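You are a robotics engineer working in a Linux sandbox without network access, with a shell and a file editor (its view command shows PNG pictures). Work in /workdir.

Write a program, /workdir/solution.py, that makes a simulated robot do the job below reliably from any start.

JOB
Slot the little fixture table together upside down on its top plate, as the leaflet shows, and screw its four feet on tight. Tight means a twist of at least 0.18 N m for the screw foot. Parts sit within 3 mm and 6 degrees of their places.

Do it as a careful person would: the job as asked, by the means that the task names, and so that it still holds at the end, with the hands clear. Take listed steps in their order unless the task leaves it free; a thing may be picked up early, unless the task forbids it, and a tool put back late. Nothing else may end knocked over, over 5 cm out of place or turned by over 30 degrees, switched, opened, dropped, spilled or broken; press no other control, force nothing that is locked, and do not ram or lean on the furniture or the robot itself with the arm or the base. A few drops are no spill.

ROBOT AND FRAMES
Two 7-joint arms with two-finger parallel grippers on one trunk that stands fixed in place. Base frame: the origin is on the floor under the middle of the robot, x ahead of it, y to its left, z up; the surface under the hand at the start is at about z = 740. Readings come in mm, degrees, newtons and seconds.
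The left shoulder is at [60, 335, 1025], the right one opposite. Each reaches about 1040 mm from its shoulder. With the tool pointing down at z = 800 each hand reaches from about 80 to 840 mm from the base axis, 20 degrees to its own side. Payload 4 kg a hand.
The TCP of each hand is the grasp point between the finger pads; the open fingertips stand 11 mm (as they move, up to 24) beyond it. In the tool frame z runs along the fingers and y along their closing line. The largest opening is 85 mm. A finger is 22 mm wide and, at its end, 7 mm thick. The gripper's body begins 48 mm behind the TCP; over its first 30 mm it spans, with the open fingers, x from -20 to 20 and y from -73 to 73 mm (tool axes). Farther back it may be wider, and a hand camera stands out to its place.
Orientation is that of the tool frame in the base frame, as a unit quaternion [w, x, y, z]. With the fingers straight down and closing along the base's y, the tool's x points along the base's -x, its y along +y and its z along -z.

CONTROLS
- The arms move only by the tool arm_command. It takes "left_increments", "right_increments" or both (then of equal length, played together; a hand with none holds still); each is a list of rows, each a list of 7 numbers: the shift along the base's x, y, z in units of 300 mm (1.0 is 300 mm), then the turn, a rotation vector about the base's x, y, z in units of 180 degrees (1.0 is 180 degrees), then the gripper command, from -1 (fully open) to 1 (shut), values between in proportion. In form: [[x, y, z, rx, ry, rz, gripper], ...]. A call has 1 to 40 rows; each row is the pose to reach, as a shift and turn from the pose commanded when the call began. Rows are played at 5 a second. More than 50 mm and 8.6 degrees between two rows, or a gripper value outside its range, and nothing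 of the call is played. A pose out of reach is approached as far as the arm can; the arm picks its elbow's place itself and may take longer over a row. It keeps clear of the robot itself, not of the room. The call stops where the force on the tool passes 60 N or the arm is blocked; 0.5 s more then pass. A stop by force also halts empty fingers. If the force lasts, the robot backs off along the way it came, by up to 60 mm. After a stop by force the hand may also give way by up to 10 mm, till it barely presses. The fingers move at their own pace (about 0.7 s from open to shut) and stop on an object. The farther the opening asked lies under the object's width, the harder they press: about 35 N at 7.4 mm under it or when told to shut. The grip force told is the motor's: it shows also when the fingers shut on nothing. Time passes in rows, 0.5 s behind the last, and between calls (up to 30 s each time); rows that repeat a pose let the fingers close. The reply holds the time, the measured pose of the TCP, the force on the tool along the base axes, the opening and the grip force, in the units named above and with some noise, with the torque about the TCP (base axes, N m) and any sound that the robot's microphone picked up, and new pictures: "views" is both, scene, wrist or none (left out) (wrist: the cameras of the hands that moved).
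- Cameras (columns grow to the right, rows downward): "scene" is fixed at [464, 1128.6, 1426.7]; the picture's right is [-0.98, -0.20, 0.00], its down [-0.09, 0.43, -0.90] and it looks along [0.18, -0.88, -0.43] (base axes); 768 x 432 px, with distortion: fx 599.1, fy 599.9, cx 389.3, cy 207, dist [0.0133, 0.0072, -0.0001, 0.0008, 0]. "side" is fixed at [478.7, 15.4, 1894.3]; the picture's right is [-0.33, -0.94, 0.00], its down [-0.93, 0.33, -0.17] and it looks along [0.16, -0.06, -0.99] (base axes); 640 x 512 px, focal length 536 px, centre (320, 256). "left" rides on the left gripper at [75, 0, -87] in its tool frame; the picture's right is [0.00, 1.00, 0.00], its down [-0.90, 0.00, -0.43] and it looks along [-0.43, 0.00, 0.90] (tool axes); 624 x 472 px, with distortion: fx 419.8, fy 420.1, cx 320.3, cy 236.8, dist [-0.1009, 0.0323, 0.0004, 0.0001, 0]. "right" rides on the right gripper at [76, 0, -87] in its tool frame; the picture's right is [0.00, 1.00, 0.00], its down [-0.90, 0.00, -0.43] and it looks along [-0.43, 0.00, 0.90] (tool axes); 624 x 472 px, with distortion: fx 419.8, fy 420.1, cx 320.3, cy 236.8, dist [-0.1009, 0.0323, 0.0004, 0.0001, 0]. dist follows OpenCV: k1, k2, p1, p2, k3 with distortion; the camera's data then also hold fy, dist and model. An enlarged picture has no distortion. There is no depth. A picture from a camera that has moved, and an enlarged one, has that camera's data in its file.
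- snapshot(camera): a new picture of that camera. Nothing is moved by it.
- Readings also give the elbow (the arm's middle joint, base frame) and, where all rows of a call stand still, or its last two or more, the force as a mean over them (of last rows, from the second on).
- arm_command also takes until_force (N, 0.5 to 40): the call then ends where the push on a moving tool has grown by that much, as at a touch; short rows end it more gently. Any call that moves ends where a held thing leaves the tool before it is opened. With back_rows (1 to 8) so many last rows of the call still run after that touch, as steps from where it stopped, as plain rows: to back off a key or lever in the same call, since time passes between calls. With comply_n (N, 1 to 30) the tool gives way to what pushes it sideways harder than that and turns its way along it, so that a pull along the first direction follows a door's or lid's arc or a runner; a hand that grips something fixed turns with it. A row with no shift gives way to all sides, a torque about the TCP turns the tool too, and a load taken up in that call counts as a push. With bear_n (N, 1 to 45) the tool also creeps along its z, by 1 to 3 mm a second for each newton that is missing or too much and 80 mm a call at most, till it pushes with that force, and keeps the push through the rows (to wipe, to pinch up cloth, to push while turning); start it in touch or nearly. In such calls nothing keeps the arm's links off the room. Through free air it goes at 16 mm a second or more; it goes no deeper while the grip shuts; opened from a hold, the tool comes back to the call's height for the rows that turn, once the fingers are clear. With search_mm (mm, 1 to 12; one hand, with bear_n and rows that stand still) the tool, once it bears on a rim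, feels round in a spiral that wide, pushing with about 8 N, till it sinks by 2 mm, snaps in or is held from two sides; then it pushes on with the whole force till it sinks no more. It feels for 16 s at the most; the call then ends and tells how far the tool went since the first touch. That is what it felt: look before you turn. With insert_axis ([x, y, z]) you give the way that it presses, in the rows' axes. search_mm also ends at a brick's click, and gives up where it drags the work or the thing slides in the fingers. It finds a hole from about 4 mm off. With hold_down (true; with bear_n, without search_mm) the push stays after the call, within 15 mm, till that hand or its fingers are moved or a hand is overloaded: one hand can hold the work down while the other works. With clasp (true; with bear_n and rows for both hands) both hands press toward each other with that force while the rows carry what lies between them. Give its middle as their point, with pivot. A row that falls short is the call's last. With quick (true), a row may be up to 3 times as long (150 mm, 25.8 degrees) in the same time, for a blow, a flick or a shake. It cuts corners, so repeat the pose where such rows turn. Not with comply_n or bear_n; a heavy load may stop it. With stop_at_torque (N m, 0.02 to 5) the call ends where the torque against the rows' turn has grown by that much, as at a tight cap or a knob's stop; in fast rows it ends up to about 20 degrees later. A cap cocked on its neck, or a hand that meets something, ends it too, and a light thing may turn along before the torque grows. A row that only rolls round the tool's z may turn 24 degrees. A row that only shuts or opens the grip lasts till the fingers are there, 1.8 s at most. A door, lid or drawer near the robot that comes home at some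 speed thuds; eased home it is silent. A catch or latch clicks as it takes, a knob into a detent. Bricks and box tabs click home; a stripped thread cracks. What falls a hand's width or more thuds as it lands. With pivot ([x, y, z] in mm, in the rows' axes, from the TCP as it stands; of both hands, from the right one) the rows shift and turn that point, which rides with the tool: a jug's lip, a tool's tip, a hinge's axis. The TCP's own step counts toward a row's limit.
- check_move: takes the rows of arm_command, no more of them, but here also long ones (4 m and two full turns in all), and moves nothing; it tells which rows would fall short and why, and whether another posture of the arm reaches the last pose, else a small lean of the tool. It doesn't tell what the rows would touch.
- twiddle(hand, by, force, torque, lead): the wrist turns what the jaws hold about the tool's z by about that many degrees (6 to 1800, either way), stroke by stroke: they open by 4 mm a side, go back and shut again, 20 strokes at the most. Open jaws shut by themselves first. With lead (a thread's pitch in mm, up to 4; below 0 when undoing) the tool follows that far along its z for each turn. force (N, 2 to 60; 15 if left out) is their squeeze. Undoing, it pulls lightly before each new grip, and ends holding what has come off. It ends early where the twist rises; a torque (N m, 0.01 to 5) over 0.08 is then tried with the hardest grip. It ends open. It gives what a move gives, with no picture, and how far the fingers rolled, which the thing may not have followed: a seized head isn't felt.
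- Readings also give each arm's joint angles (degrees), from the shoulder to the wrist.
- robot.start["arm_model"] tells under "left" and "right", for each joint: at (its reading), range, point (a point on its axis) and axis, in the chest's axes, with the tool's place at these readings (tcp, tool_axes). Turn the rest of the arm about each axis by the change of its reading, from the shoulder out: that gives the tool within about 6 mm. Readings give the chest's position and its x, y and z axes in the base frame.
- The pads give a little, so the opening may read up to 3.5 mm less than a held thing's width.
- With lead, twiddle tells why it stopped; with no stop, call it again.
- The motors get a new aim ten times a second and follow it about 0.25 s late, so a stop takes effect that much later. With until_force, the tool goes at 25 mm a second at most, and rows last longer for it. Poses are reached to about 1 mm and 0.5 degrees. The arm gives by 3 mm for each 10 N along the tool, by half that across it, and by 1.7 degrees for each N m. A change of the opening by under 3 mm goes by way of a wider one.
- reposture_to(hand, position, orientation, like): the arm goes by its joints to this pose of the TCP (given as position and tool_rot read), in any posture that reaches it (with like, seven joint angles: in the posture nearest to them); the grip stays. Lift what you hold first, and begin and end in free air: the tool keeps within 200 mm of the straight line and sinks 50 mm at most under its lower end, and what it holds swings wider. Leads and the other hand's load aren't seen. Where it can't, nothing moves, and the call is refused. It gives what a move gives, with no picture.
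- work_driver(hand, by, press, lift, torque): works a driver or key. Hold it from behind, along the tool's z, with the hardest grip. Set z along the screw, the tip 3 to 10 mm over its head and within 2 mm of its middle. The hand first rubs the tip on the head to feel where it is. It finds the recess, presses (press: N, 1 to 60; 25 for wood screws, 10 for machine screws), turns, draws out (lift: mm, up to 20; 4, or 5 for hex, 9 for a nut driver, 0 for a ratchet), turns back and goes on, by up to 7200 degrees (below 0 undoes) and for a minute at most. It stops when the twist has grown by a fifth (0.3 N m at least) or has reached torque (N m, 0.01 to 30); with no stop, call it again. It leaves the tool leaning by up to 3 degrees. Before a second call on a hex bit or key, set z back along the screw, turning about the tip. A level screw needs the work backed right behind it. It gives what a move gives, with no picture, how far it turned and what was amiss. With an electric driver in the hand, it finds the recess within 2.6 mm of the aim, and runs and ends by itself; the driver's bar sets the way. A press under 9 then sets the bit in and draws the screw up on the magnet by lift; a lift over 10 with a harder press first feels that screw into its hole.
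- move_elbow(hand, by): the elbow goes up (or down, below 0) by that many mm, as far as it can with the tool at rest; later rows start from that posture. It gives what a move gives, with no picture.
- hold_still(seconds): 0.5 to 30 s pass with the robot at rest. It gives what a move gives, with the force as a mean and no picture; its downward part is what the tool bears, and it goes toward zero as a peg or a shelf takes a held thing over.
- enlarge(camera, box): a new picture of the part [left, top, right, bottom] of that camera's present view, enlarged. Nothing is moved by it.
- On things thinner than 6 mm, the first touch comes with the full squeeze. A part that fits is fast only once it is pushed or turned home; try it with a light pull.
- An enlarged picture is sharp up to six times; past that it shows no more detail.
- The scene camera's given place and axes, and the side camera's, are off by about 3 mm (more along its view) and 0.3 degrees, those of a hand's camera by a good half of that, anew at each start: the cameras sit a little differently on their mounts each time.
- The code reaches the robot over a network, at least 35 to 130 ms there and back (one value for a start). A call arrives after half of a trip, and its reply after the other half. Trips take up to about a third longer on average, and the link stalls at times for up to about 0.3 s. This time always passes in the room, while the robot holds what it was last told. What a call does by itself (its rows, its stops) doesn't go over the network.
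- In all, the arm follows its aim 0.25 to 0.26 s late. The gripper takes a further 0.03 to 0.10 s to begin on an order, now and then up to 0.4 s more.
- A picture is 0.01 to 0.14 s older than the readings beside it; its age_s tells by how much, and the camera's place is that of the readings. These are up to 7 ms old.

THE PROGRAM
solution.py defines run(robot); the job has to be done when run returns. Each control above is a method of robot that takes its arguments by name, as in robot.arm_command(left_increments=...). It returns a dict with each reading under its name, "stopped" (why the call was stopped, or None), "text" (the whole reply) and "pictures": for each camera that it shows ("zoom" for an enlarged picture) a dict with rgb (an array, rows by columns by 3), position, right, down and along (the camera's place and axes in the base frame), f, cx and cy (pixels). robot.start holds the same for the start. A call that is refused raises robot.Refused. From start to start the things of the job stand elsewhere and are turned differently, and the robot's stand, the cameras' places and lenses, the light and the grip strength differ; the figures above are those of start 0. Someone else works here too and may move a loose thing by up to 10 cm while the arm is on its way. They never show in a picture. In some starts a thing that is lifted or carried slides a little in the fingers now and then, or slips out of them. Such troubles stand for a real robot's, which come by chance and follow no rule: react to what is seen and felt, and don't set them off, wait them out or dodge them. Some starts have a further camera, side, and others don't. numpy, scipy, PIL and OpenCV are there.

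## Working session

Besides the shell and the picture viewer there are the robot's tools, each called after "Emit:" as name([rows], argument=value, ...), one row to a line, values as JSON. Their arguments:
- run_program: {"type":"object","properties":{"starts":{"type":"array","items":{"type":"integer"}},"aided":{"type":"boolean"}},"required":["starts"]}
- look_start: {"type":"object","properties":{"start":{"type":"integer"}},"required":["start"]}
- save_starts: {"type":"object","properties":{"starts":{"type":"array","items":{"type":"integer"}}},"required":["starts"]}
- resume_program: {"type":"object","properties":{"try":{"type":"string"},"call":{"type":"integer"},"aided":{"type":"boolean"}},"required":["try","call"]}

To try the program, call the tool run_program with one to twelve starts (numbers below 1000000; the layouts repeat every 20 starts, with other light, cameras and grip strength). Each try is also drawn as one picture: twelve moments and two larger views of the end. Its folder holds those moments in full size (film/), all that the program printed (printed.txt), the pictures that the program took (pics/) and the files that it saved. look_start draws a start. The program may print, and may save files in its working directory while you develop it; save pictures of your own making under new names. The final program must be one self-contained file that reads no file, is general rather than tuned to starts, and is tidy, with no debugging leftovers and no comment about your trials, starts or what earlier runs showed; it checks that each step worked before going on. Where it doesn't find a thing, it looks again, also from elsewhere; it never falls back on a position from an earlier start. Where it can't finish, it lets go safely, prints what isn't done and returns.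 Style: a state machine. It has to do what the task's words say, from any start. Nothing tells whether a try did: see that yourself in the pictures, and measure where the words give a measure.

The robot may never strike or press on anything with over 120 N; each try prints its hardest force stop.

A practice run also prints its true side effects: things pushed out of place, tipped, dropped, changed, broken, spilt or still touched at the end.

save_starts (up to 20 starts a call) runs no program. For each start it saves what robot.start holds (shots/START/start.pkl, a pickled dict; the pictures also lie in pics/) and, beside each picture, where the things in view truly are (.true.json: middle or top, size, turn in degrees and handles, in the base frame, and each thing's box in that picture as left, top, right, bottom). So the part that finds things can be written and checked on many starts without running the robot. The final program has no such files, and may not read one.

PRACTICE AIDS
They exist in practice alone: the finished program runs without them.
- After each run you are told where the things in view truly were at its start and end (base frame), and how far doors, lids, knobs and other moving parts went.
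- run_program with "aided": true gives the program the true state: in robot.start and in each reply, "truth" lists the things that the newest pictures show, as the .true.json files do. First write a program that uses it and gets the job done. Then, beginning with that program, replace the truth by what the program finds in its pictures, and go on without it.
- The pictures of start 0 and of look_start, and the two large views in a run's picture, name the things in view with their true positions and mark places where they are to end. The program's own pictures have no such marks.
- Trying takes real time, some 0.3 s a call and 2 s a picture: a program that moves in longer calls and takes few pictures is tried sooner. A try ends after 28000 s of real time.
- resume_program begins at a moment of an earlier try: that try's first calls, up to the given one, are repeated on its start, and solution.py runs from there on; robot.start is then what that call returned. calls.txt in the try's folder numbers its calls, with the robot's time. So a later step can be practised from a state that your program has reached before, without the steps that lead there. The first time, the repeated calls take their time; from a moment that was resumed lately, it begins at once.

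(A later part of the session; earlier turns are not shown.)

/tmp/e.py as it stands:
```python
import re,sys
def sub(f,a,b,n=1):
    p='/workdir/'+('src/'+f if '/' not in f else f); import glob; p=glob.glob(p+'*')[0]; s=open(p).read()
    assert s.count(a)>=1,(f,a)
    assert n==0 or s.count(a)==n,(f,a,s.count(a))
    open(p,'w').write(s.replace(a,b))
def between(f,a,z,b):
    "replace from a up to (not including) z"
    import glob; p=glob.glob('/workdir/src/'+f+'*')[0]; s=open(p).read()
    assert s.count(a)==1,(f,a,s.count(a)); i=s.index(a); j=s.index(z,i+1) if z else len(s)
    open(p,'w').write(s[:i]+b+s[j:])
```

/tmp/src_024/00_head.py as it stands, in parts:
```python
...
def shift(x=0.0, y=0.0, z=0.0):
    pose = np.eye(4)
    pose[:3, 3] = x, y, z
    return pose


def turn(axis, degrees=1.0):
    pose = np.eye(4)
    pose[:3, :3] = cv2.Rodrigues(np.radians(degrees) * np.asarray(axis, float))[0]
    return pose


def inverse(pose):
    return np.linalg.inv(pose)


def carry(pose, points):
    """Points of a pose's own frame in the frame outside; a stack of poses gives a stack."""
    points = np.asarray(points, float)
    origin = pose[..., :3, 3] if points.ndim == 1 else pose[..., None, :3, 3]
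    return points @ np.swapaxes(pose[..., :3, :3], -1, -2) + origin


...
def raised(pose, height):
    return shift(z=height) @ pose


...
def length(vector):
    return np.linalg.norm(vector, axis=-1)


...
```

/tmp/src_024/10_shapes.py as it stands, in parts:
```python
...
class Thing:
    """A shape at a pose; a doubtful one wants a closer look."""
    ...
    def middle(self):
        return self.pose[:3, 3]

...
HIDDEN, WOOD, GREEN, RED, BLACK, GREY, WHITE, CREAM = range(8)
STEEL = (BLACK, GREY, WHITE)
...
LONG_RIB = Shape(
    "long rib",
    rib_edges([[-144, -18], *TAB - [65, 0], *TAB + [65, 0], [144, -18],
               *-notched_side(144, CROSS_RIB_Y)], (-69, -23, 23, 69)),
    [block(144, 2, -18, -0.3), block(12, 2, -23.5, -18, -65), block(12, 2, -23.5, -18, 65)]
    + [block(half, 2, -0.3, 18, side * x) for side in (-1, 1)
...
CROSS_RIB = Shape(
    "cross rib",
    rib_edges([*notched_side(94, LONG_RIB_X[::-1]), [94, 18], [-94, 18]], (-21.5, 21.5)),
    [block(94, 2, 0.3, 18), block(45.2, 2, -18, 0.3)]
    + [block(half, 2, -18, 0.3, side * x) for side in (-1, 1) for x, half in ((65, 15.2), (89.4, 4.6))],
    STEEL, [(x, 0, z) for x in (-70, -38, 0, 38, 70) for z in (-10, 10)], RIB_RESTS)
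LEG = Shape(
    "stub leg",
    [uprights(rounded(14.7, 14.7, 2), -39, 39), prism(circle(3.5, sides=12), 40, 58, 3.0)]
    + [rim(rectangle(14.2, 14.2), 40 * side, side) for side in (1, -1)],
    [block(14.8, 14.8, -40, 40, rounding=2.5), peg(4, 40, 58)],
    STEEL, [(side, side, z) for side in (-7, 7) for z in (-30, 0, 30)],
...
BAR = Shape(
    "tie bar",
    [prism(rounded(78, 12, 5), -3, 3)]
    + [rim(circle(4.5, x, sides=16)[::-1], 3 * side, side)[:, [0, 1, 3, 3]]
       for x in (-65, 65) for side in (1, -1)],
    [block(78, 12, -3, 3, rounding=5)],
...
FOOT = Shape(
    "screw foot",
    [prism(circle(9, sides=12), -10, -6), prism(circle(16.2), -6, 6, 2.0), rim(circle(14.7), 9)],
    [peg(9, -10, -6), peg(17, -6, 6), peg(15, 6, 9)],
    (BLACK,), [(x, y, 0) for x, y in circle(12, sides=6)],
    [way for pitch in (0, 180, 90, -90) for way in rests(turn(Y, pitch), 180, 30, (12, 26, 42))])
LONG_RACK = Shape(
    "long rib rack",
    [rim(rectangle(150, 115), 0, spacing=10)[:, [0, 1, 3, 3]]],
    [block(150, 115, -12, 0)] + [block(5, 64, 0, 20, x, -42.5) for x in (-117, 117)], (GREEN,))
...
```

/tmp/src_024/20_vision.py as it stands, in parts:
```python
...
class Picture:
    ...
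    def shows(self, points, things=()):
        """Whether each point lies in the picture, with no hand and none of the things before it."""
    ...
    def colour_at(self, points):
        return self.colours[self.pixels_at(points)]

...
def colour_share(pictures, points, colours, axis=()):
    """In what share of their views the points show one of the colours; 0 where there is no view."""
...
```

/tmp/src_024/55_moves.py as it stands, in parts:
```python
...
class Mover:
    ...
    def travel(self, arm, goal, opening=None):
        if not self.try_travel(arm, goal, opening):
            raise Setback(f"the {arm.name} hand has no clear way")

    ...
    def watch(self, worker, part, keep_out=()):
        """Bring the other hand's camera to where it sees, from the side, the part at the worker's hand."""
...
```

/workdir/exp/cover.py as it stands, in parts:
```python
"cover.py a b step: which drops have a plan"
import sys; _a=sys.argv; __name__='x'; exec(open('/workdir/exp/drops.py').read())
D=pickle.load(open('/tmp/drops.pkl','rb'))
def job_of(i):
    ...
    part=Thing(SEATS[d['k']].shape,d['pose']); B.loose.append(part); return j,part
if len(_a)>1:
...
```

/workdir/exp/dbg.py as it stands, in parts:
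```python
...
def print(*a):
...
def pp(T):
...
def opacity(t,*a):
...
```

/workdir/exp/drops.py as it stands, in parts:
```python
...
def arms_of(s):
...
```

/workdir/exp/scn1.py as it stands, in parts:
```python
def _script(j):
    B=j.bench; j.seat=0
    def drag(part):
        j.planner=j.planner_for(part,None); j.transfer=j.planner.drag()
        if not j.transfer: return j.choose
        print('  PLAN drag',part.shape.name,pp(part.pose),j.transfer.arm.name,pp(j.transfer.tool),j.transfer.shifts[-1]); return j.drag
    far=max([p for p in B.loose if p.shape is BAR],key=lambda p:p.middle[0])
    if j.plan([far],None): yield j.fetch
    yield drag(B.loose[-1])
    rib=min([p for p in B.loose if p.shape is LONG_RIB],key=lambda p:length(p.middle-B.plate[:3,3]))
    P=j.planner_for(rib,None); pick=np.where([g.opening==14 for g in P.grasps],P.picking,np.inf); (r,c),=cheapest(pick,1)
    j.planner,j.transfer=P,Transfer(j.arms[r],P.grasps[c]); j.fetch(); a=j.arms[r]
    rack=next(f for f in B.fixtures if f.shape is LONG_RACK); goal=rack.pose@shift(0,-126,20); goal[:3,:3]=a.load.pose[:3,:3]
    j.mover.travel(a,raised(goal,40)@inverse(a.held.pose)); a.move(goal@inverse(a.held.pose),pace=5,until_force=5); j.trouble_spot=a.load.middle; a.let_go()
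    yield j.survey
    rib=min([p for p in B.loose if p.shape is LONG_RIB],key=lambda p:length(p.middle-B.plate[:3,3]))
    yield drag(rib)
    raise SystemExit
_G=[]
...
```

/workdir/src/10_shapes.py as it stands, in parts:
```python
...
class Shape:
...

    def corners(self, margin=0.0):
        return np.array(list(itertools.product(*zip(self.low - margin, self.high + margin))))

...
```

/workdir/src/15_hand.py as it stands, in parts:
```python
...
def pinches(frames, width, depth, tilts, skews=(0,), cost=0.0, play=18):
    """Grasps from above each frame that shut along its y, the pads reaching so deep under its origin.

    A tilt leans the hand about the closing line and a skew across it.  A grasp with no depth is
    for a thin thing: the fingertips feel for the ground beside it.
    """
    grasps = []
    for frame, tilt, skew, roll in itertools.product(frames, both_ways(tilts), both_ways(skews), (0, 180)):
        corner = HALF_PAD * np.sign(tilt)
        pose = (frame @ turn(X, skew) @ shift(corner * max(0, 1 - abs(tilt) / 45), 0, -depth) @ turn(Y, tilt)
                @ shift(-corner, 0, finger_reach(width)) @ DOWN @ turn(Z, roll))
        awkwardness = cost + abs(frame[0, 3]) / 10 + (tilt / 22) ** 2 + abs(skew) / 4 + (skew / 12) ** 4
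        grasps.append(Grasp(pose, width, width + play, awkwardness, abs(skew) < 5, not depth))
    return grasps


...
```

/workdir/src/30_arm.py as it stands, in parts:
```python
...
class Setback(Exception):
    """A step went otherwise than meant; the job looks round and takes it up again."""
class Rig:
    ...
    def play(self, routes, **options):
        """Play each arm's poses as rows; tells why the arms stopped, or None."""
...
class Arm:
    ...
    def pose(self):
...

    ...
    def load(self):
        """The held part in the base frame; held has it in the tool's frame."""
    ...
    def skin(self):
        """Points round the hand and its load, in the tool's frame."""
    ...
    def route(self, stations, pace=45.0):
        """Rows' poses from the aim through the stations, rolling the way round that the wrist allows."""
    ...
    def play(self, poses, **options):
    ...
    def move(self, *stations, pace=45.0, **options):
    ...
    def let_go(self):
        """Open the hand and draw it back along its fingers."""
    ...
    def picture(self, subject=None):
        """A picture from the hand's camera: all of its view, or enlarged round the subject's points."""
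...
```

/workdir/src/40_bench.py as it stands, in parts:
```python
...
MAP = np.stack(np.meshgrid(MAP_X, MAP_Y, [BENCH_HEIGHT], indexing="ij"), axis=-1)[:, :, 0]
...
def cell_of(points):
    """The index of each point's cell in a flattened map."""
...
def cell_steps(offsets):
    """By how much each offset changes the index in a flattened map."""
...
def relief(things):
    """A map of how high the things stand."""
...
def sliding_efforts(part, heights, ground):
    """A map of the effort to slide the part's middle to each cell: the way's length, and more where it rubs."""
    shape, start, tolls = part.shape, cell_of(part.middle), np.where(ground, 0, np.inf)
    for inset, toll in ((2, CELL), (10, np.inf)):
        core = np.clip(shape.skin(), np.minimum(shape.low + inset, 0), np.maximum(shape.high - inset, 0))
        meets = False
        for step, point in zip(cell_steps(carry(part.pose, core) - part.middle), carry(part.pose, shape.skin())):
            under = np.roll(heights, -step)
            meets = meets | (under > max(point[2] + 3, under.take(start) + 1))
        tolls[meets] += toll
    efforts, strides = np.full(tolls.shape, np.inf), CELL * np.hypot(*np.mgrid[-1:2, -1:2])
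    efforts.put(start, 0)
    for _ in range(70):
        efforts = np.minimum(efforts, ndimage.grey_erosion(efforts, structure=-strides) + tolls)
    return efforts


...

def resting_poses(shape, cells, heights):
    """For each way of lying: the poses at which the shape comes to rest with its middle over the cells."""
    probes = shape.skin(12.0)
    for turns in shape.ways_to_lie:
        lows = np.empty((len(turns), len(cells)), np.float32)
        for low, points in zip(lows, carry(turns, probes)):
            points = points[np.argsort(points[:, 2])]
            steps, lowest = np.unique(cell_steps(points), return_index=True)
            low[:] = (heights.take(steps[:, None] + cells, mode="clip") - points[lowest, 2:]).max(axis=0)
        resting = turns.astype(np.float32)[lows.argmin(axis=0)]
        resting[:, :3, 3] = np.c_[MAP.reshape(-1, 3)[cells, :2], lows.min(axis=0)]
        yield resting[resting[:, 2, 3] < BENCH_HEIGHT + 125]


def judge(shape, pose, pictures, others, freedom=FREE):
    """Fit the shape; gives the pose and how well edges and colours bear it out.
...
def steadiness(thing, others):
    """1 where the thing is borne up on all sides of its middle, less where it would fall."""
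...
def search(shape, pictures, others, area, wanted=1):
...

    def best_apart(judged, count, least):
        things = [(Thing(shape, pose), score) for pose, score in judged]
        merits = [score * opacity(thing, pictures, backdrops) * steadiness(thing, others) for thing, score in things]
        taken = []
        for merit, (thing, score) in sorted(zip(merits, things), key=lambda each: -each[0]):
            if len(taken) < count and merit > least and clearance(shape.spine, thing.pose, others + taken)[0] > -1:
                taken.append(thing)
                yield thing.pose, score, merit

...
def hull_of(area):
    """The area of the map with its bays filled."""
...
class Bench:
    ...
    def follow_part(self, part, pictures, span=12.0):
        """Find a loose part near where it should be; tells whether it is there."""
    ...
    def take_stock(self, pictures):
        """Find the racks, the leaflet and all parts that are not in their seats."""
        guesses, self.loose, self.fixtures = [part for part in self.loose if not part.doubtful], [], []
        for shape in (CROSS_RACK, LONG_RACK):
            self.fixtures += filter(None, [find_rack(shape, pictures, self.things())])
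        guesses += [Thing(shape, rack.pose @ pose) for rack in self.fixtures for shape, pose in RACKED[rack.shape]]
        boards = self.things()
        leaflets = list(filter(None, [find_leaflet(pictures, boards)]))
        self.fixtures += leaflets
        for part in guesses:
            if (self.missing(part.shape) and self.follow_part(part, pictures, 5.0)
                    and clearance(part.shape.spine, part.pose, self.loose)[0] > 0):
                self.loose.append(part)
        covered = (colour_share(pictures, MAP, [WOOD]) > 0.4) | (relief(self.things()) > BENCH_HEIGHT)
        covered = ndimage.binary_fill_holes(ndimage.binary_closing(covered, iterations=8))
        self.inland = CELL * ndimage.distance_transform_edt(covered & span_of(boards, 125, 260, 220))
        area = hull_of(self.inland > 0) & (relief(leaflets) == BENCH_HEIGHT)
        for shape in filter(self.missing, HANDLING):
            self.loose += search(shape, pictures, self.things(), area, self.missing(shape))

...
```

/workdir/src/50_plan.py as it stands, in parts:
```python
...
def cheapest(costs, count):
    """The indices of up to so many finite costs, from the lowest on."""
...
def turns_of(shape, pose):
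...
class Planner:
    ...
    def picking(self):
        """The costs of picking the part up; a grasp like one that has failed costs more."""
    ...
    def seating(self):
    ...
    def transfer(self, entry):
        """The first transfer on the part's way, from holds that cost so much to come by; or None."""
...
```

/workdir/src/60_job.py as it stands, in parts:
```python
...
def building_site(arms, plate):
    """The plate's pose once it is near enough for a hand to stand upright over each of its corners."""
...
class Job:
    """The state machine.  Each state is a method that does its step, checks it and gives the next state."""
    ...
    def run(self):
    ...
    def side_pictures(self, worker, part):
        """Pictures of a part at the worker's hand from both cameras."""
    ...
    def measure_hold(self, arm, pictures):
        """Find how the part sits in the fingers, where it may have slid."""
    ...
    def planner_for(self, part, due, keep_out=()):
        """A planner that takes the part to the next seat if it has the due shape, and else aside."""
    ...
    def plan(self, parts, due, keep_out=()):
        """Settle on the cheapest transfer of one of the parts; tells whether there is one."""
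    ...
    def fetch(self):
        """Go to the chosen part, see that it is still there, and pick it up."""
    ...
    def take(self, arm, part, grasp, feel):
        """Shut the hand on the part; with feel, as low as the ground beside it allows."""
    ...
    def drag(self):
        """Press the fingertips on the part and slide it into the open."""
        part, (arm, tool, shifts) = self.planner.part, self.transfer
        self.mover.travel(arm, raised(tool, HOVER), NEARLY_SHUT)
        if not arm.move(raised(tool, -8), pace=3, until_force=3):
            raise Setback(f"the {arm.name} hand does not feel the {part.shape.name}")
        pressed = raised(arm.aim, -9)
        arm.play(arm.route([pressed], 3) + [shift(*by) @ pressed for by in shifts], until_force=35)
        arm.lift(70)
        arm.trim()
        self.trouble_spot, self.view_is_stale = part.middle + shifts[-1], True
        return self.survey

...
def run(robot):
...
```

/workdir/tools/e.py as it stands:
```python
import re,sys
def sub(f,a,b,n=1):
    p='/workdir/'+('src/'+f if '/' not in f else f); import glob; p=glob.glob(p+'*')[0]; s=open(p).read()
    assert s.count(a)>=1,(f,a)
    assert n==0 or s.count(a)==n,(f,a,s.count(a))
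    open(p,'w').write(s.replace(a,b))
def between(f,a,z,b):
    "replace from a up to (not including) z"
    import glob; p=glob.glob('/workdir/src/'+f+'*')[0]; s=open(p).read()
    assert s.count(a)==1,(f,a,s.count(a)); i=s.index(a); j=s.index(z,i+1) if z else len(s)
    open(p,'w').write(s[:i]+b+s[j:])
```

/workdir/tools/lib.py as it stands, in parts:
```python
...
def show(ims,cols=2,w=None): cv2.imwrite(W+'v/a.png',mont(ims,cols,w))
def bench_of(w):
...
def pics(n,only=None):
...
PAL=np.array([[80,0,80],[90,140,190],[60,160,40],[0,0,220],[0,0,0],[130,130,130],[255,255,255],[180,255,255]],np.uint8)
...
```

View /workdir/v/a.png

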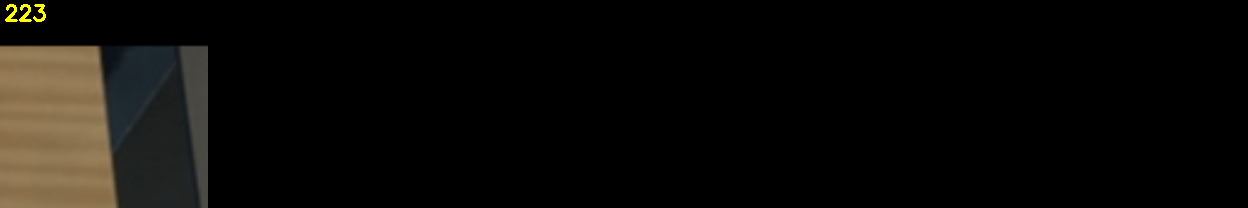

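```bash
cd /workdir && cat > /tmp/ed.py <<'E'
exec(open('/workdir/tools/e.py').read())
between('40','    def best_apart(judged','        taken = []','''    def credit(thing):
        views = sum(picture.colour_at(thing.middle) != HIDDEN for picture in pictures)
        return (area.take(cell_of(thing.middle)) * min(1.0, 0.6 + 0.15 * views)
                * opacity(thing, pictures, backdrops) * steadiness(thing, others))

    def best_apart(judged, count, least):
        things = [(Thing(shape, pose), score) for pose, score in judged]
        merits = [score * credit(thing) for thing, score in things]
''')
sub('40','area = hull_of(self.inland > 0) &','area = hull_of(self.inland > 8) &')
sub('60','''        if not arm.move(raised(tool, -8), pace=3, until_force=3):
            raise Setback(f"the {arm.name} hand does not feel the {part.shape.name}")
        pressed = raised(arm.aim, -9)
        arm.play(arm.route([pressed], 3) + [shift(*by) @ pressed for by in shifts], until_force=35)
''','''        if not arm.move(raised(tool, -45), pace=3, until_force=5):
            raise Setback(f"the {arm.name} hand does not feel the {part.shape.name}")
        arm.move(raised(arm.aim, -9), pace=3)
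        arm.play([shift(*by) @ arm.aim for by in shifts], until_force=18)
''')
E
python3 /tmp/ed.py; cat > /tmp/a.py <<'E'
import sys; exec(open('/workdir/exp/cover.py').read())
for s in (6,7):
  for keep in (0,1):
    w=pickle.load(open(W+'worlds/%d.pkl'%s,'rb')); j=Job.__new__(Job); j.arms=arms_of(s); j.bench=B=bench_of(w); B.inland=w['ground'].astype(float); j.home=B.plate; j.pulls=9; j.seat=13
    B.plate=building_site(j.arms,B.plate)
    if not keep: B.loose=[p for p in B.loose if p.shape is not CROSS_RIB]
    far=max([p for p in B.loose if p.shape is BAR],key=lambda p:p.middle[0]); P=j.planner_for(far,BAR)
    print(s,keep,[(pp(P.grasps[c].pose),P.picking[r,c].round(1),P.seating[r,c].round(1)) for r,c in cheapest(P.picking,4)])
E
python3 /tmp/a.py
```

```text
6 0 [('[-3.1 7.8 24.8 y4.9 z[0.28, -0.29, -0.92]]', np.float64(10.9), np.float64(1.1)), ('[-3.1 7.8 24.8 y-175.1 z[0.28, -0.29, -0.92]]', np.float64(10.9), np.float64(0.1)), ('[-4.8 7.9 25.1 y-172.4 z[0.41, -0.27, -0.87]]', np.float64(11.6), np.float64(inf)), ('[-4.8 7.9 25.1 y7.6 z[0.41, -0.27, -0.87]]', np.float64(11.7), np.float64(inf))]
6 1 [('[-3.1 7.8 24.8 y4.9 z[0.28, -0.29, -0.92]]', np.float64(10.9), np.float64(1.1)), ('[-3.1 7.8 24.8 y-175.1 z[0.28, -0.29, -0.92]]', np.float64(10.9), np.float64(0.1)), ('[-4.8 7.9 25.1 y-172.4 z[0.41, -0.27, -0.87]]', np.float64(11.6), np.float64(inf)), ('[-4.8 7.9 25.1 y7.6 z[0.41, -0.27, -0.87]]', np.float64(11.7), np.float64(inf))]
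7 0 [('[0.0 6.2 23.1 y-180.0 z[0.0, -0.26, -0.97]]', np.float64(7.8), np.float64(0.0)), ('[0.0 6.2 23.1 y0.0 z[0.0, -0.26, -0.97]]', np.float64(7.8), np.float64(0.2)), ('[1.5 6.5 24.4 y-2.1 z[-0.14, -0.26, -0.96]]', np.float64(7.9), np.float64(0.2)), ('[1.5 6.5 24.4 y177.9 z[-0.14, -0.26, -0.96]]', np.float64(8.0), np.float64(1.1))]
7 1 [('[0.0 6.2 23.1 y-180.0 z[0.0, -0.26, -0.97]]', np.float64(7.8), np.float64(0.0)), ('[0.0 6.2 23.1 y0.0 z[0.0, -0.26, -0.97]]', np.float64(7.8), np.float64(0.2)), ('[1.5 6.5 24.4 y-2.1 z[-0.14, -0.26, -0.96]]', np.float64(7.9), np.float64(0.2)), ('[1.5 6.5 24.4 y177.9 z[-0.14, -0.26, -0.96]]', np.float64(8.0), np.float64(1.1))]
```

```bash
cd /workdir && cat > /tmp/ed.py <<'E'
exec(open('/workdir/tools/e.py').read())
sub('15','''        awkwardness = cost + abs(frame[0, 3]) / 10 + (tilt / 22) ** 2 + abs(skew) / 4 + (skew / 12) ** 4
''','''        awkwardness = (cost + abs(frame[0, 3]) / 10 + (tilt / 22) ** 2
                       + abs(skew) / 4 + (skew / 12) ** 4 * (1 + abs(tilt) / 8) * (not depth))
''')
sub('exp/scn1.py','''    if j.plan([far],None): yield j.fetch
    yield drag(B.loose[-1])
''','''    j.seat=13; j.plan([far],BAR); print('  PLAN',pp(j.transfer.grasp.pose)); j.fetch(); a=j.carrier; goal=B.plate@shift(-20,0,3)@turn(Z,90)
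    j.mover.travel(a,raised(goal,60)@inverse(a.held.pose)); j.mover.watch(a,a.load); j.measure_hold(a,j.side_pictures(a,a.load))
    a.move(goal@inverse(a.held.pose),pace=5,until_force=5); a.let_go(); far.pose=goal; B.loose.append(far); B.follow_part(far,[a.picture()])
    def dr(p):
        drag(p)(); j.view_is_stale=False; p.pose=shift(*j.transfer.shifts[-1])@p.pose; B.follow_part(p,[j.transfer.arm.picture()],16.)
    dr(far)
    dr([p for p in B.loose if p.shape is FOOT and p.middle[2]<751][0])
''')
between_=open('/workdir/exp/scn1.py').read(); i=between_.index('    rack=next'); k=between_.index('    raise SystemExit')
open('/workdir/exp/scn1.py','w').write(between_[:i]+'''    rack=next(f for f in B.fixtures if f.shape is LONG_RACK); goal=rack.pose@shift(0,-126,20); goal[:3,:3]=a.load.pose[:3,:3]
    j.mover.travel(a,raised(goal,40)@inverse(a.held.pose)); a.move(goal@inverse(a.held.pose),pace=5,until_force=5); j.trouble_spot=a.load.middle; a.let_go()
    yield j.survey
    for _ in range(2): yield drag(min([p for p in B.loose if p.shape is LONG_RIB],key=lambda p:p.middle[2]))
'''+between_[k:])
E
python3 /tmp/ed.py; python3 /tmp/a.py | cut -c1-400 | sed 's/np.float64//g' ; cat > /tmp/b.py <<'E'
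exec(open('/workdir/tools/lib.py').read())
import cProfile,pstats
P=list(pics((25,46),range(183,261)).values()); B=P[0].bench
cProfile.run('B.take_stock(P)','/tmp/prof'); pstats.Stats('/tmp/prof').sort_stats('cumtime').print_stats(22)
E
OMP_NUM_THREADS=1 python3 /tmp/b.py | cut -c1-130 | tail -28
```

```text
6 0 [('[-26.5 7.6 24.1 y2.4 z[0.14, -0.3, -0.94]]', (17.5), (1.2)), ('[-26.5 7.6 24.1 y-177.6 z[0.14, -0.3, -0.94]]', (17.7), (0.1)), ('[-3.1 7.8 24.8 y4.9 z[0.28, -0.29, -0.92]]', (20.0), (1.1)), ('[-3.1 7.8 24.8 y-175.1 z[0.28, -0.29, -0.92]]', (20.0), (0.1))]
6 1 [('[-26.5 7.6 24.1 y2.4 z[0.14, -0.3, -0.94]]', (17.5), (1.2)), ('[-26.5 7.6 24.1 y-177.6 z[0.14, -0.3, -0.94]]', (17.7), (0.1)), ('[-3.1 7.8 24.8 y4.9 z[0.28, -0.29, -0.92]]', (20.0), (1.1)), ('[-3.1 7.8 24.8 y-175.1 z[0.28, -0.29, -0.92]]', (20.0), (0.1))]
7 0 [('[0.0 6.2 23.1 y-180.0 z[0.0, -0.26, -0.97]]', (7.8), (0.0)), ('[0.0 6.2 23.1 y0.0 z[0.0, -0.26, -0.97]]', (7.8), (0.2)), ('[0.0 7.2 22.8 y0.0 z[0.0, -0.3, -0.95]]', (9.8), (0.2)), ('[0.0 7.2 22.8 y-180.0 z[0.0, -0.3, -0.95]]', (9.8), (0.0))]
7 1 [('[0.0 6.2 23.1 y-180.0 z[0.0, -0.26, -0.97]]', (7.8), (0.0)), ('[0.0 6.2 23.1 y0.0 z[0.0, -0.26, -0.97]]', (7.8), (0.2)), ('[0.0 7.2 22.8 y0.0 z[0.0, -0.3, -0.95]]', (9.8), (0.2)), ('[0.0 7.2 22.8 y-180.0 z[0.0, -0.3, -0.95]]', (9.8), (0.0))]
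   Ordered by: cumulative time
   List reduced from 328 to 22 due to restriction <22>

   ncalls  tottime  percall  cumtime  percall filename:lineno(function)
        1    0.000    0.000  143.543  143.543 {built-in method builtins.exec}
        1    0.000    0.000  143.543  143.543 <string>:1(<module>)
        1    0.001    0.001  143.543  143.543 /workdir/src/40_bench.py:342(take_stock)
        1    0.004    0.004  126.943  126.943 /workdir/src/40_bench.py:156(search)
        2    0.090    0.045  118.403   59.201 /workdir/src/20_vision.py:224(best_poses)
      512    0.069    0.000   90.009    0.176 /workdir/src/20_vision.py:227(<genexpr>)
      512    0.006    0.000   89.941    0.176 /workdir/src/20_vision.py:226(<genexpr>)
      608    0.322    0.001   57.755    0.095 /workdir/src/20_vision.py:127(colour_share)
    13566    9.283    0.001   50.065    0.004 /workdir/src/20_vision.py:68(colour_at)
    13566    0.647    0.000   40.595    0.003 /workdir/src/20_vision.py:64(pixels_at)
      451   14.302    0.032   32.497    0.072 /workdir/src/40_bench.py:57(resting_poses)
    31983   31.851    0.001   32.050    0.001 /workdir/src/20_vision.py:51(project)
        4    1.166    0.292   28.262    7.066 /workdir/src/20_vision.py:195(likeness)
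       96    0.111    0.001   23.380    0.244 /workdir/src/00_head.py:84(in_batches)
     3561   17.905    0.005   23.264    0.007 /workdir/src/20_vision.py:203(meet)
   593437   21.448    0.000   21.448    0.000 {method 'reduce' of 'numpy.ufunc' objects}
     4325    0.231    0.000   19.263    0.004 /workdir/src/20_vision.py:99(nearest_edges)
       79    0.003    0.000   18.621    0.236 /workdir/src/40_bench.py:71(judge)
       81    0.053    0.001   18.597    0.230 /workdir/src/20_vision.py:145(fit)
     5218    0.168    0.000   17.334    0.003 /workdir/src/20_vision.py:74(edges_shown)
     5218    0.621    0.000   16.581    0.003 /workdir/src/20_vision.py:55(shows)
    90274    4.670    0.000   16.114    0.000 /workdir/src/10_shapes.py:155(hides)
```

```bash
cd /workdir && cat src/*.py exp/dbg.py exp/scn1.py > solution.py; python3 -c "import solution"
```

```text
(no output)
```

Emit:
run_program(starts=[46,27])

```text
start 46: the program ran to its end; ended at 524 s after 380 calls; force stops 0; side effects: none; picture: runs/026_start46/film.png
truly, at the start (base frame, mm): long rib middle [741.0, 417.0, 775.0], turned 1.0 degrees; long rib middle [741.0, 382.0, 775.0], turned 1.0 degrees; long rib middle [742.0, 347.0, 775.0], turned 1.0 degrees; long rib middle [743.0, 312.0, 775.0], turned 1.0 degrees; cross rib middle [685.0, -115.0, 774.0], turned 0.0 degrees; cross rib middle [685.0, -150.0, 774.0], turned 0.0 degrees; cross rib middle [685.0, -185.0, 774.0], turned 0.0 degrees; cross rib middle [685.0, -220.0, 774.0], turned 0.0 degrees; cross rib middle [685.0, -255.0, 774.0], turned 0.0 degrees; stub leg middle [590.0, 515.0, 801.0], turned 34.0 degrees; stub leg middle [863.0, 568.0, 789.0], turned -59.0 degrees; stub leg middle [720.0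, 516.0, 801.0], turned 135.0 degrees; stub leg middle [731.0, 238.0, 795.0], turned 55.0 degrees; tie bar middle [823.0, -185.0, 762.0], turned -90.0 degrees; tie bar middle [877.0, -185.0, 762.0], turned -90.0 degrees; screw foot middle [771.0, -55.0, 755.0], turned -114.0 degrees
truly, at the end (base frame, mm): long rib middle [741.0, 417.0, 775.0], turned 1.0 degrees; long rib middle [741.0, 382.0, 775.0], turned 1.0 degrees; long rib middle [742.0, 347.0, 775.0], turned 1.0 degrees; long rib middle [683.0, 266.0, 742.0], turned 1.0 degrees; cross rib middle [685.0, -115.0, 774.0], turned 0.0 degrees; cross rib middle [685.0, -150.0, 774.0], turned 0.0 degrees; cross rib middle [685.0, -185.0, 774.0], turned 0.0 degrees; cross rib middle [685.0, -220.0, 774.0], turned 0.0 degrees; cross rib middle [685.0, -255.0, 774.0], turned 0.0 degrees; stub leg middle [590.0, 515.0, 801.0], turned 34.0 degrees; stub leg middle [863.0, 568.0, 789.0], turned -59.0 degrees; stub leg middle [720.0, 516.0, 801.0], turned 135.0 degrees; stub leg middle [729.0, 236.0, 795.0], turned 54.0 degrees; tie bar middle [823.0, -185.0, 762.0], turned -90.0 degrees; tie bar middle [722.0, 83.0, 749.0], turned -90.0 degrees; screw foot middle [771.0, -55.0, 755.0], turned -114.0 degrees
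filled 0 setbacks 0 t 524.0 real 972 cpu 592

start 27: the program ran to its end; ended at 491 s after 354 calls; force stops 0; side effects: none; picture: runs/026_start27/film.png
truly, at the start (base frame, mm): long rib middle [750.0, 195.0, 775.0], turned -5.0 degrees; long rib middle [747.0, 160.0, 775.0], turned -5.0 degrees; long rib middle [744.0, 125.0, 775.0], turned -5.0 degrees; long rib middle [741.0, 90.0, 775.0], turned -5.0 degrees; cross rib middle [677.0, -301.0, 774.0], turned 0.0 degrees; cross rib middle [677.0, -336.0, 774.0], turned 0.0 degrees; cross rib middle [677.0, -371.0, 774.0], turned 0.0 degrees; cross rib middle [677.0, -406.0, 774.0], turned 0.0 degrees; cross rib middle [677.0, -441.0, 774.0], turned 0.0 degrees; stub leg middle [618.0, 294.0, 801.0], turned -19.0 degrees; stub leg middle [550.0, 204.0, 789.0], turned 77.0 degrees; stub leg middle [893.0, -55.0, 789.0], turned -172.0 degrees; stub leg middle [685.0, 259.0, 801.0], turned -96.0 degrees; tie bar middle [815.0, -370.0, 762.0], turned -90.0 degrees; tie bar middle [869.0, -370.0, 762.0], turned -90.0 degrees; screw foot middle [732.0, -620.0, 749.0], turned -6.0 degrees
truly, at the end (base frame, mm): long rib middle [750.0, 196.0, 775.0], turned -5.0 degrees; long rib middle [747.0, 161.0, 775.0], turned -5.0 degrees; long rib middle [744.0, 126.0, 775.0], turned -5.0 degrees; long rib middle [610.0, 21.0, 746.0], turned -1.0 degrees; cross rib middle [677.0, -301.0, 774.0], turned 0.0 degrees; cross rib middle [677.0, -336.0, 774.0], turned 0.0 degrees; cross rib middle [677.0, -371.0, 774.0], turned 0.0 degrees; cross rib middle [677.0, -406.0, 774.0], turned 0.0 degrees; cross rib middle [677.0, -441.0, 774.0], turned 0.0 degrees; stub leg middle [617.0, 294.0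, 801.0], turned -19.0 degrees; stub leg middle [550.0, 204.0, 789.0], turned 77.0 degrees; stub leg middle [893.0, -55.0, 789.0], turned -172.0 degrees; stub leg middle [684.0, 259.0, 801.0], turned -96.0 degrees; tie bar middle [815.0, -370.0, 762.0], turned -90.0 degrees; tie bar middle [741.0, -110.0, 749.0], turned -85.0 degrees; screw foot middle [732.0, -620.0, 749.0], turned -6.0 degrees
filled 0 setbacks 0 t 490.5 real 779 cpu 414
```

```bash
cd /workdir && for s in 46 27; do echo == $s; grep -A7 "PLAN \[" runs/026_start$s/log.txt | head -1;  grep -A3 "until_=4" runs/026_start$s/log.txt | cut -c1-120;  grep "hold\|PLAN drag\|SEARCH long\|Setb\|table" runs/026_start$s/log.txt | cut -c1-200 | uniq; grep -B2 -A3 "until_=18" runs/026_start$s/log.txt | grep -v "picture\|STATE" | sed 's/ Tz.* s-*[0-9]*\( \|$\)/ /' | cut -c1-150; done
```

```text
== 46
  PLAN [-26.5 7.6 24.1 y-178 t161>-65]
   #94 r t132 until_=4 n=15 [ 869.4 -211.3  782.1] F [0 0 1] Tz 0.0 w 33.6 J [ 12  78  37  23 -45  67 -85] s-34 stopped 
   #95 r t133 n=2 [ 869.4 -211.2  782. ] F [0 0 2] Tz -0.01 w 33.6 J [ 12  78  37  23 -45  67 -85] s-31
   #96 r t134 n=2 [ 869.7 -211.2  781.6] F [-1 -1  3] Tz 0.03 w 24.5 J [ 12  78  37  23 -45  66 -85] s-31
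   #97 r t136 n=5 [ 868.8 -212.9  823.2] F [ 0  0 -2] Tz 0.01 w 24.5 J [ 11  75  37  20 -44  71 -86] s-33
  table True 0.93 [750.0 89.6 745.8 y-0] [-0.1 -0.   0. ]
  thing table [750.0 89.6 745.8 y-0]
  hold 0.86 0.86 [-0.5  0.1 -1.2  0.8 -0.1 -0.1]
  PLAN drag tie bar [731.2 89.2 748.8 y90] left [729.7 91.8 778.0 y-60 t165>-60] [-12.  -8.   0.]
  PLAN drag screw foot [706.5 -387.5 750.0 y150] right [706.5 -387.5 783.2 y0 t180>0] [ 16. -32.   0.]
  table True 0.91 [750.1 89.5 745.8 y-0] [ 0.1 -0.1 -0. ]
  SEARCH long rib [745.7 278.9 763.5 y1] 0.83>0.83*1.00 | next
  thing table [750.1 89.5 745.8 y-0]
  PLAN drag long rib [745.7 278.9 763.5 y1] left [745.7 281.9 807.7 y-90 t165>-90] [-112.  -20.    0.]
  table True 0.93 [749.8 89.7 745.8 y-0] [-0.3  0.1 -0. ]
  SEARCH long rib [690.8 275.9 749.9 y2 t72>92] 0.43>0.93*0.87 | next
  thing table [749.8 89.7 745.8 y-0]
  PLAN drag long rib [690.8 275.9 749.9 y2 t72>92] left [690.8 275.9 778.2 y-30 t180>150] [-52.  -8.   0.]
  table True 0.93 [750.2 89.6 745.8 y-0] [ 0.4 -0.1  0. ]
  SEARCH long rib | next (550 266 0.41>0.42*1.00)
  SEARCH long rib | next (550 266 0.42>0.42*1.00)
  thing table [750.2 89.6 745.8 y-0]
   #123 l t170 until_=5 n=23 [730.1  91.7 777.7] F [-2  0  1] stopped in row 10 (left hand): touch
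   #124 l t172 n=5 [730.9  91.3 777.6] F [-4  2 11] 
   #125 l t173 until_=18 n=4 [722.   85.3 777.7] F [3 2 9] 
   #126 l t175 n=7 [718.4  84.5 838.7] F [ 0  1 -1] 
  part tie bar True 0.98 0.98 [ 2.8  1.3  0.   0.   0.  -0. ]
--
   #132 r t184 until_=5 n=23 [ 708.4 -387.7  782.8] F [-1  0  1] stopped in row 10 (right hand): touch
   #133 r t186 n=5 [ 708.  -387.7  782.6] F [-2  0 12] 
   #134 r t188 until_=18 n=9 [ 725.  -418.5  782.5] F [-2  3 11] 
   #135 r t190 n=7 [ 723.8 -417.8  844. ] F [0 0 0] 
  part screw foot True 0.90 0.90 [ 2.5  1.2 -0.  -0.  -0.   0. ]
--
   #214 l t303 until_=5 n=23 [745.8 282.3 805.2] F [1 0 0] stopped in row 10 (left hand): touch
   #215 l t305 n=5 [745.8 281.9 805.1] F [-5  0 12] 
   #216 l t311 until_=18 n=29 [634.5 260.2 795.8] F [0 0 1] 
   #217 l t313 n=7 [634.3 260.4 866.2] F [ 0  0 -1] 
   #219 l t316 n=9 [599.8 451.2 991.6] F [0 0 0] 
--
   #280 l t403 until_=5 n=23 [691.3 275.4 778.3] F [-1  1  1] stopped in row 9 (left hand): touch
   #281 l t405 n=5 [692.4 274.6 778. ] F [-4  0 11] 
   #282 l t408 until_=18 n=14 [638.7 266.7 769.4] F [0 0 0] 
   #283 l t410 n=7 [638.2 267.  839. ] F [0 0 0] 
   #285 l t413 n=6 [586.9 387.  986.1] F [ 1  0 -1] 
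== 27
  PLAN [0.0 6.2 23.1 y-180 t165>-90]
   #93 r t137 until_=4 n=15 [ 865.2 -368.7  780. ] F [-1  0  1] Tz 0.04 w 33.9 J [ -3  79   3  16  -4  70 -86] s0 stoppe
   #94 r t138 n=2 [ 865.2 -368.7  780. ] F [0 0 3] Tz -0.02 w 33.9 J [ -3  79   3  16  -4  70 -86] s0
   #95 r t139 n=2 [ 865.  -368.7  779.6] F [-2  0  3] Tz -0.01 w 24.3 J [ -3  79   3  16  -4  70 -86] s2
   #96 r t141 n=5 [ 865.8 -367.5  820.7] F [ 0  0 -2] Tz 0.0 w 24.3 J [ -3  76   3  16  -4  72 -86] s1
  table True 0.94 [750.0 -110.4 745.9 y-0] [ 0. -0. -0.]
  thing table [750.0 -110.4 745.9 y-0]
  hold 0.89 0.89 [ 0.5  0.  -0.3  0.   0.1  0. ]
  PLAN drag tie bar [732.1 -110.1 748.9 y90] right [729.1 -110.1 778.1 y0 t165>0] [12. -8.  0.]
  PLAN drag screw foot [637.3 -573.5 750.0 y29] right [637.3 -573.5 783.2 y-15 t180>165] [  0. -32.   0.]
  table True 0.86 [749.9 -110.9 745.9 y-0] [-0.1 -0.6 -0.1]
  SEARCH long rib [737.4 40.1 748.3 y-1 t76>-91] 0.91>0.91*1.00 | next
  thing table [749.9 -110.9 745.9 y-0]
  PLAN drag long rib [737.4 40.1 748.3 y-1 t76>-91] right [734.4 40.1 778.1 y0 t165>0] [-120.    0.    0.]
  table True 0.90 [749.8 -110.7 745.9 y-0] [-0.1  0.2 -0.1]
  SEARCH long rib [624.8 42.4 747.1 y-1 t90>-91] 0.90>0.90*1.00 | next
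  thing table [749.8 -110.7 745.9 y-0]
  PLAN drag long rib [624.8 42.4 747.1 y-1 t90>-91] right [624.8 42.4 773.6 y45 t180>45] [-20. -52.   0.]
  table True 0.85 [749.9 -111.0 745.9 y-0] [ 0.1 -0.3  0.1]
  SEARCH long rib [609.3 18.5 746.1 y-1 t91>-91] 0.92>0.92*1.00 | next
  thing table [749.9 -111.0 745.9 y-0]
   #127 r t180 until_=5 n=23 [ 730.7 -111.9  777.8] F [0 0 0] stopped in row 10 (right hand): touch
   #128 r t181 n=5 [ 730.6 -111.9  777.7] F [-3 -3 12] 
   #129 r t183 until_=18 n=4 [ 740.5 -112.   777.5] F [-4  3 11] 
   #130 r t185 n=7 [ 742.5 -120.7  837.5] F [0 1 0] 
  part tie bar True 0.40 0.79 [-3.2  8.3  0.   0.   0.   5.1]
--
   #136 r t194 until_=5 n=23 [ 638.  -571.8  782.8] F [1 0 0] stopped in row 10 (right hand): touch
   #137 r t196 n=5 [ 638.1 -571.8  782.6] F [-3  0 13] 
   #138 r t198 until_=18 n=9 [ 640.4 -602.4  782.7] F [ 0  3 12] 
   #139 r t200 n=7 [ 636.9 -604.2  843. ] F [0 1 0] 
  part screw foot True 0.88 0.88 [-0.6 -0.7 -0.   0.  -0.   0. ]
--
   #220 r t317 until_=5 n=24 [735.2  40.4 776.4] F [0 0 2] stopped in row 11 (right hand): touch
   #221 r t318 n=5 [735.5  41.1 776. ] F [-4 -1 10] 
   #222 r t325 until_=18 n=31 [617.9  42.4 773.9] F [1 1 8] 
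   #223 r t327 n=7 [615.   40.  837.9] F [0 0 0] 
   #225 l t329 n=9 [ 580.6  562.8 1065.4] F [0 0 0] 
--
   #292 r t428 until_=5 n=23 [625.6  44.1 772.8] F [0 0 0] stopped in row 10 (right hand): touch
   #293 r t430 n=5 [626.9  45.3 772.6] F [-1  0 12] 
   #294 r t433 until_=18 n=14 [607.4  -6.1 771.6] F [ 0  2 11] 
   #295 r t435 n=7 [604.6  -8.5 833.6] F [-1  1 -1] 
   #297 l t438 n=8 [ 552.4  456.1 1068.1] F [ 0  0 -1] 
```

```bash
cd /workdir; cat > /tmp/b.py <<'E'
exec(open('/workdir/tools/lib.py').read())
P=pics((26,46),range(283,400)); B=list(P.values())[0].bench
T=shift(683,266,742)@turn(Z,1)@turn(X,-90); ims=[]
L=[p for p in P.values() if p.shows(T[None,:3,3])[0]]
others=B.things(); others=[o for o in others if not(o.shape is LONG_RIB and o.middle[2]<770)]
for dy in(-3,3):
    pose,sc=judge(LONG_RIB,shift(y=dy)@T,list(P.values()),others); print(pp(pose),sc,colour_share(L,carry(pose,LONG_RIB.spine),STEEL,-1))
for p in L:
    print(p.n,p.colour_at(carry(pose,LONG_RIB.spine)))
for p in L[:3]: ims+=[p.rgb[:,:,::-1],PAL[p.colours]]
show(ims,2,560)
E
OMP_NUM_THREADS=1 python3 /tmp/b.py
```

```text
[683.0 264.1 742.7 y1.0 z[-0.02, 1.0, -0.07]] 0.4393037815118469 1.0
[682.9 268.8 742.3 y0.9 z[-0.02, 1.0, 0.02]] 0.9031893265888113 1.0
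288 [6 6 6 6 6 6 5 5 5 5 6 5]
291 [6 6 6 6 6 5 5 5 5 5 5 5]
294 [6 6 6 6 6 5 4 5 5 5 5 5]
300 [0 0 6 6 6 6 5 5 5 5 5 5]
326 [6 6 6 6 6 6 5 5 5 5 5 5]
332 [6 6 6 6 6 5 4 5 5 5 5 5]
337 [6 6 6 5 6 5 5 5 5 5 0 0]
342 [6 6 6 6 6 5 5 5 5 5 5 5]
347 [6 6 5 5 5 5 5 5 0 0 0 0]
350 [5 5 5 5 5 5 5 5 0 0 0 0]
353 [5 5 5 5 5 5 5 5 4 5 0 0]
356 [0 0 0 5 5 5 4 4 5 5 5 5]
359 [6 6 6 6 6 6 5 5 5 5 5 5]
362 [0 0 0 0 0 0 5 5 5 5 5 5]
```

View /workdir/v/a.png

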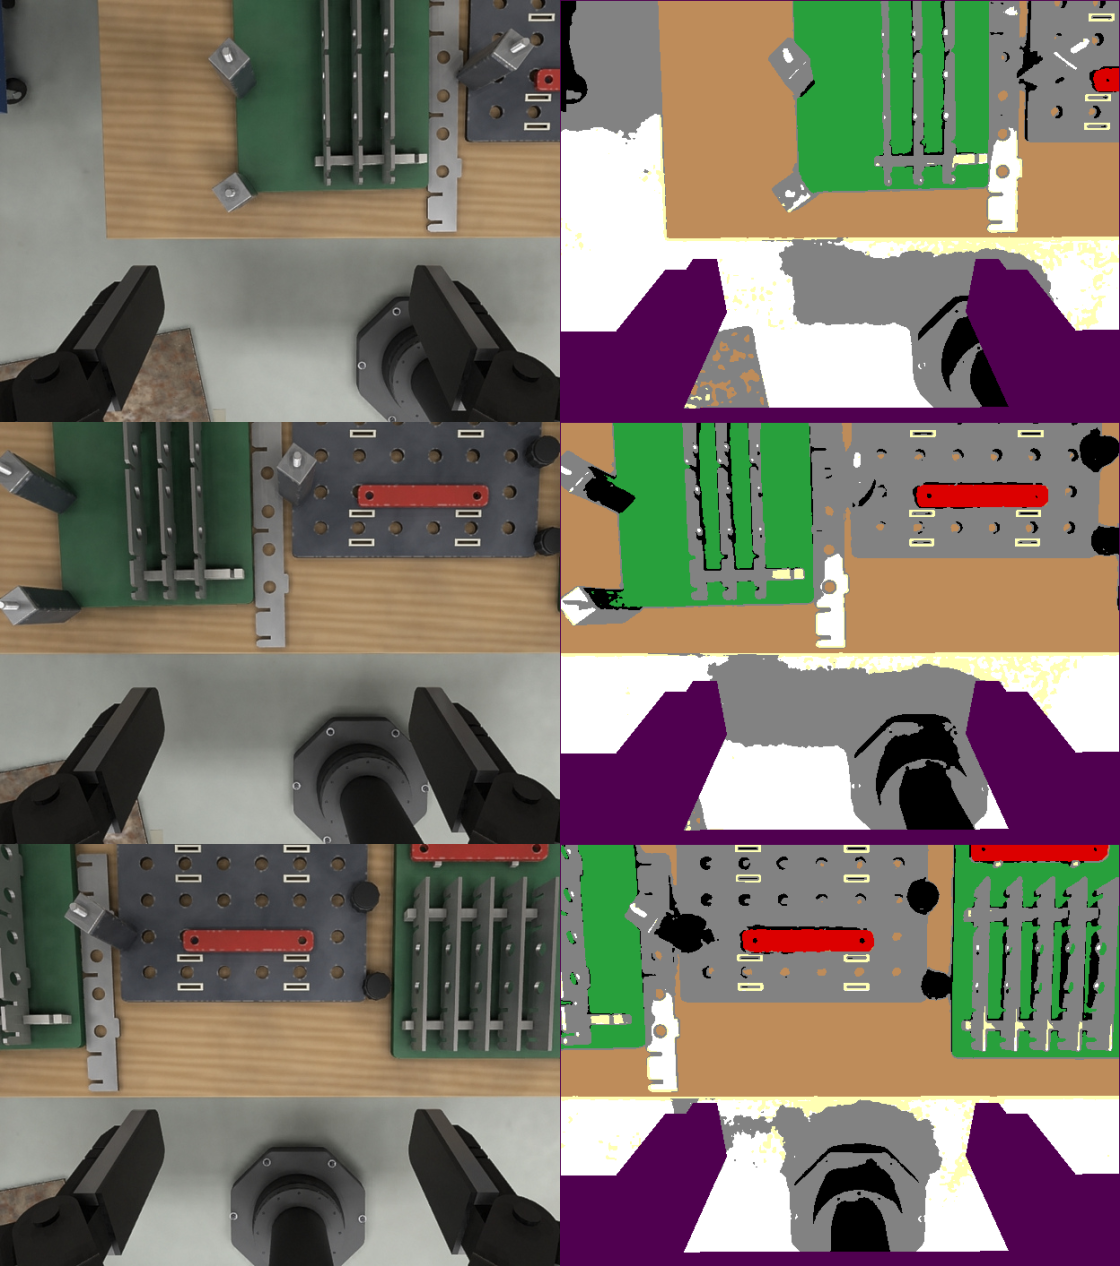

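```bash
cd /workdir && cat > /tmp/ed.py <<'E'
exec(open('/workdir/tools/e.py').read())
sub('10','''    def corners(self, margin=0.0):''','''    def core(self, spacing, inset):
        """The skin's points, drawn in from the shape's bounds by the inset."""
        return np.clip(self.skin(spacing), np.minimum(self.low + inset, 0), np.maximum(self.high - inset, 0))

    def corners(self, margin=0.0):''')
between('40','        core = np.clip(shape.skin()','            under = np.roll','''        steps, meets = cell_steps(carry(part.pose, shape.core(8.0, inset)) - part.middle), False
        for step, point in zip(steps, carry(part.pose, shape.skin(8.0))):
''')
between('40','def resting_poses(','        resting = turns','''def resting_poses(shape, cells, heights, inset=4):
    """For each way of lying: the poses at which the shape comes to rest with its middle over the cells."""
    for turns in shape.ways_to_lie:
        lows = np.empty((len(turns), len(cells)), np.float32)
        probes = carry(turns, shape.core(12.0, inset))
        probes[..., 2] = carry(turns, shape.skin(12.0))[..., 2]
        for low, points in zip(lows, probes):
            points = points[np.argsort(points[:, 2])]
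            steps, lowest = np.unique(cell_steps(points), return_index=True)
            low[:] = (heights.take(steps[:, None] + cells, mode="clip") - points[lowest, 2:]).max(axis=0)
''')
E
python3 /tmp/ed.py; cat > exp/cand.py <<'E'
import sys; _b=sys.argv[1:]; sys.argv=sys.argv[:1]; exec(open('/workdir/exp/cover.py').read())
def miss(shape,poses,T):
    if shape is FOOT:
        return length(poses[:,:3,3]-T[:3,3])+17*np.arccos(np.clip(abs(poses[:,:3,2]@T[:3,2]),0,1))*.6
    alts=turns_of(shape,T); pts=shape.skin(12.)[::5]
    if shape is not LEG: alts=np.r_[alts,alts@turn(X,180)]
    return np.min([np.sqrt((length(carry(poses,pts)-carry(A,pts))**2).mean(1)) for A in alts],axis=0)
for ins in eval(_b[0]):
  R={}
  for i in range(len(D)):
    j,part=job_of(i); h=relief(j.bench.things(part)); cells=np.flatnonzero(length(MAP[...,:2]-part.middle[:2])<9)
    poses=np.concatenate(list(resting_poses(part.shape,cells,h,*ins))); R.setdefault(part.shape.name,[]).append((miss(part.shape,poses,part.pose).min(),i))
  for n,L in R.items(): m=np.array(L)[:,0]; print(ins,n,len(m),'>4:',(m>4).sum(),'>6:',(m>6).sum(),'>9:',[i for x,i in L if x>9])
E
export OMP_NUM_THREADS=1; (python3 exp/cand.py "[(0,),(7,)]" > /tmp/o1 & python3 exp/cand.py "[(4,)]" > /tmp/o2; wait); cat /tmp/o1 /tmp/o2
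```

```text
(0,) stub leg 67 >4: 10 >6: 8 >9: [176, 234]
(0,) long rib 135 >4: 22 >6: 5 >9: []
(0,) screw foot 89 >4: 14 >6: 7 >9: [44, 214]
(0,) tie bar 32 >4: 8 >6: 4 >9: []
(0,) cross rib 72 >4: 15 >6: 6 >9: [49, 87, 115, 230, 387]
(7,) stub leg 67 >4: 15 >6: 10 >9: [176, 234]
(7,) long rib 135 >4: 20 >6: 5 >9: []
(7,) screw foot 89 >4: 16 >6: 11 >9: [143, 158, 214, 246]
(7,) tie bar 32 >4: 6 >6: 3 >9: []
(7,) cross rib 72 >4: 17 >6: 5 >9: [49, 87, 115, 230, 387]
(4,) stub leg 67 >4: 11 >6: 8 >9: [176, 234]
(4,) long rib 135 >4: 20 >6: 4 >9: []
(4,) screw foot 89 >4: 16 >6: 9 >9: [143, 158, 214]
(4,) tie bar 32 >4: 6 >6: 3 >9: []
(4,) cross rib 72 >4: 15 >6: 5 >9: [49, 87, 115, 230, 387]
```

```bash
cd /workdir && tools/dropview 176 234 44 214 49 115 387; cat >> /tmp/b.py <<'E'
h=relief(others); cells=np.flatnonzero(length(MAP[...,:2]-pose[:2,3])<9)
for ins in (0,4,7,10):
    Q=np.concatenate(list(resting_poses(LONG_RIB,cells,h,ins))); pts=LONG_RIB.spine
    print(ins,min(np.sqrt((length(carry(Q,pts)-carry(A,pts))**2).mean(1)).min() for A in turns_of(LONG_RIB,pose)))
E
sed -i '/^show/d; s/^    print(p.n.*/    pass/' /tmp/b.py; python3 /tmp/b.py
```

```text
[683.0 264.1 742.7 y1.0 z[-0.02, 1.0, -0.07]] 0.4393037815118469 1.0
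[682.9 268.8 742.3 y0.9 z[-0.02, 1.0, 0.02]] 0.9031893265888113 1.0
0 13.012257487349006
4 3.700122001066769
7 2.163316026830996
10 1.9921098268756527
```

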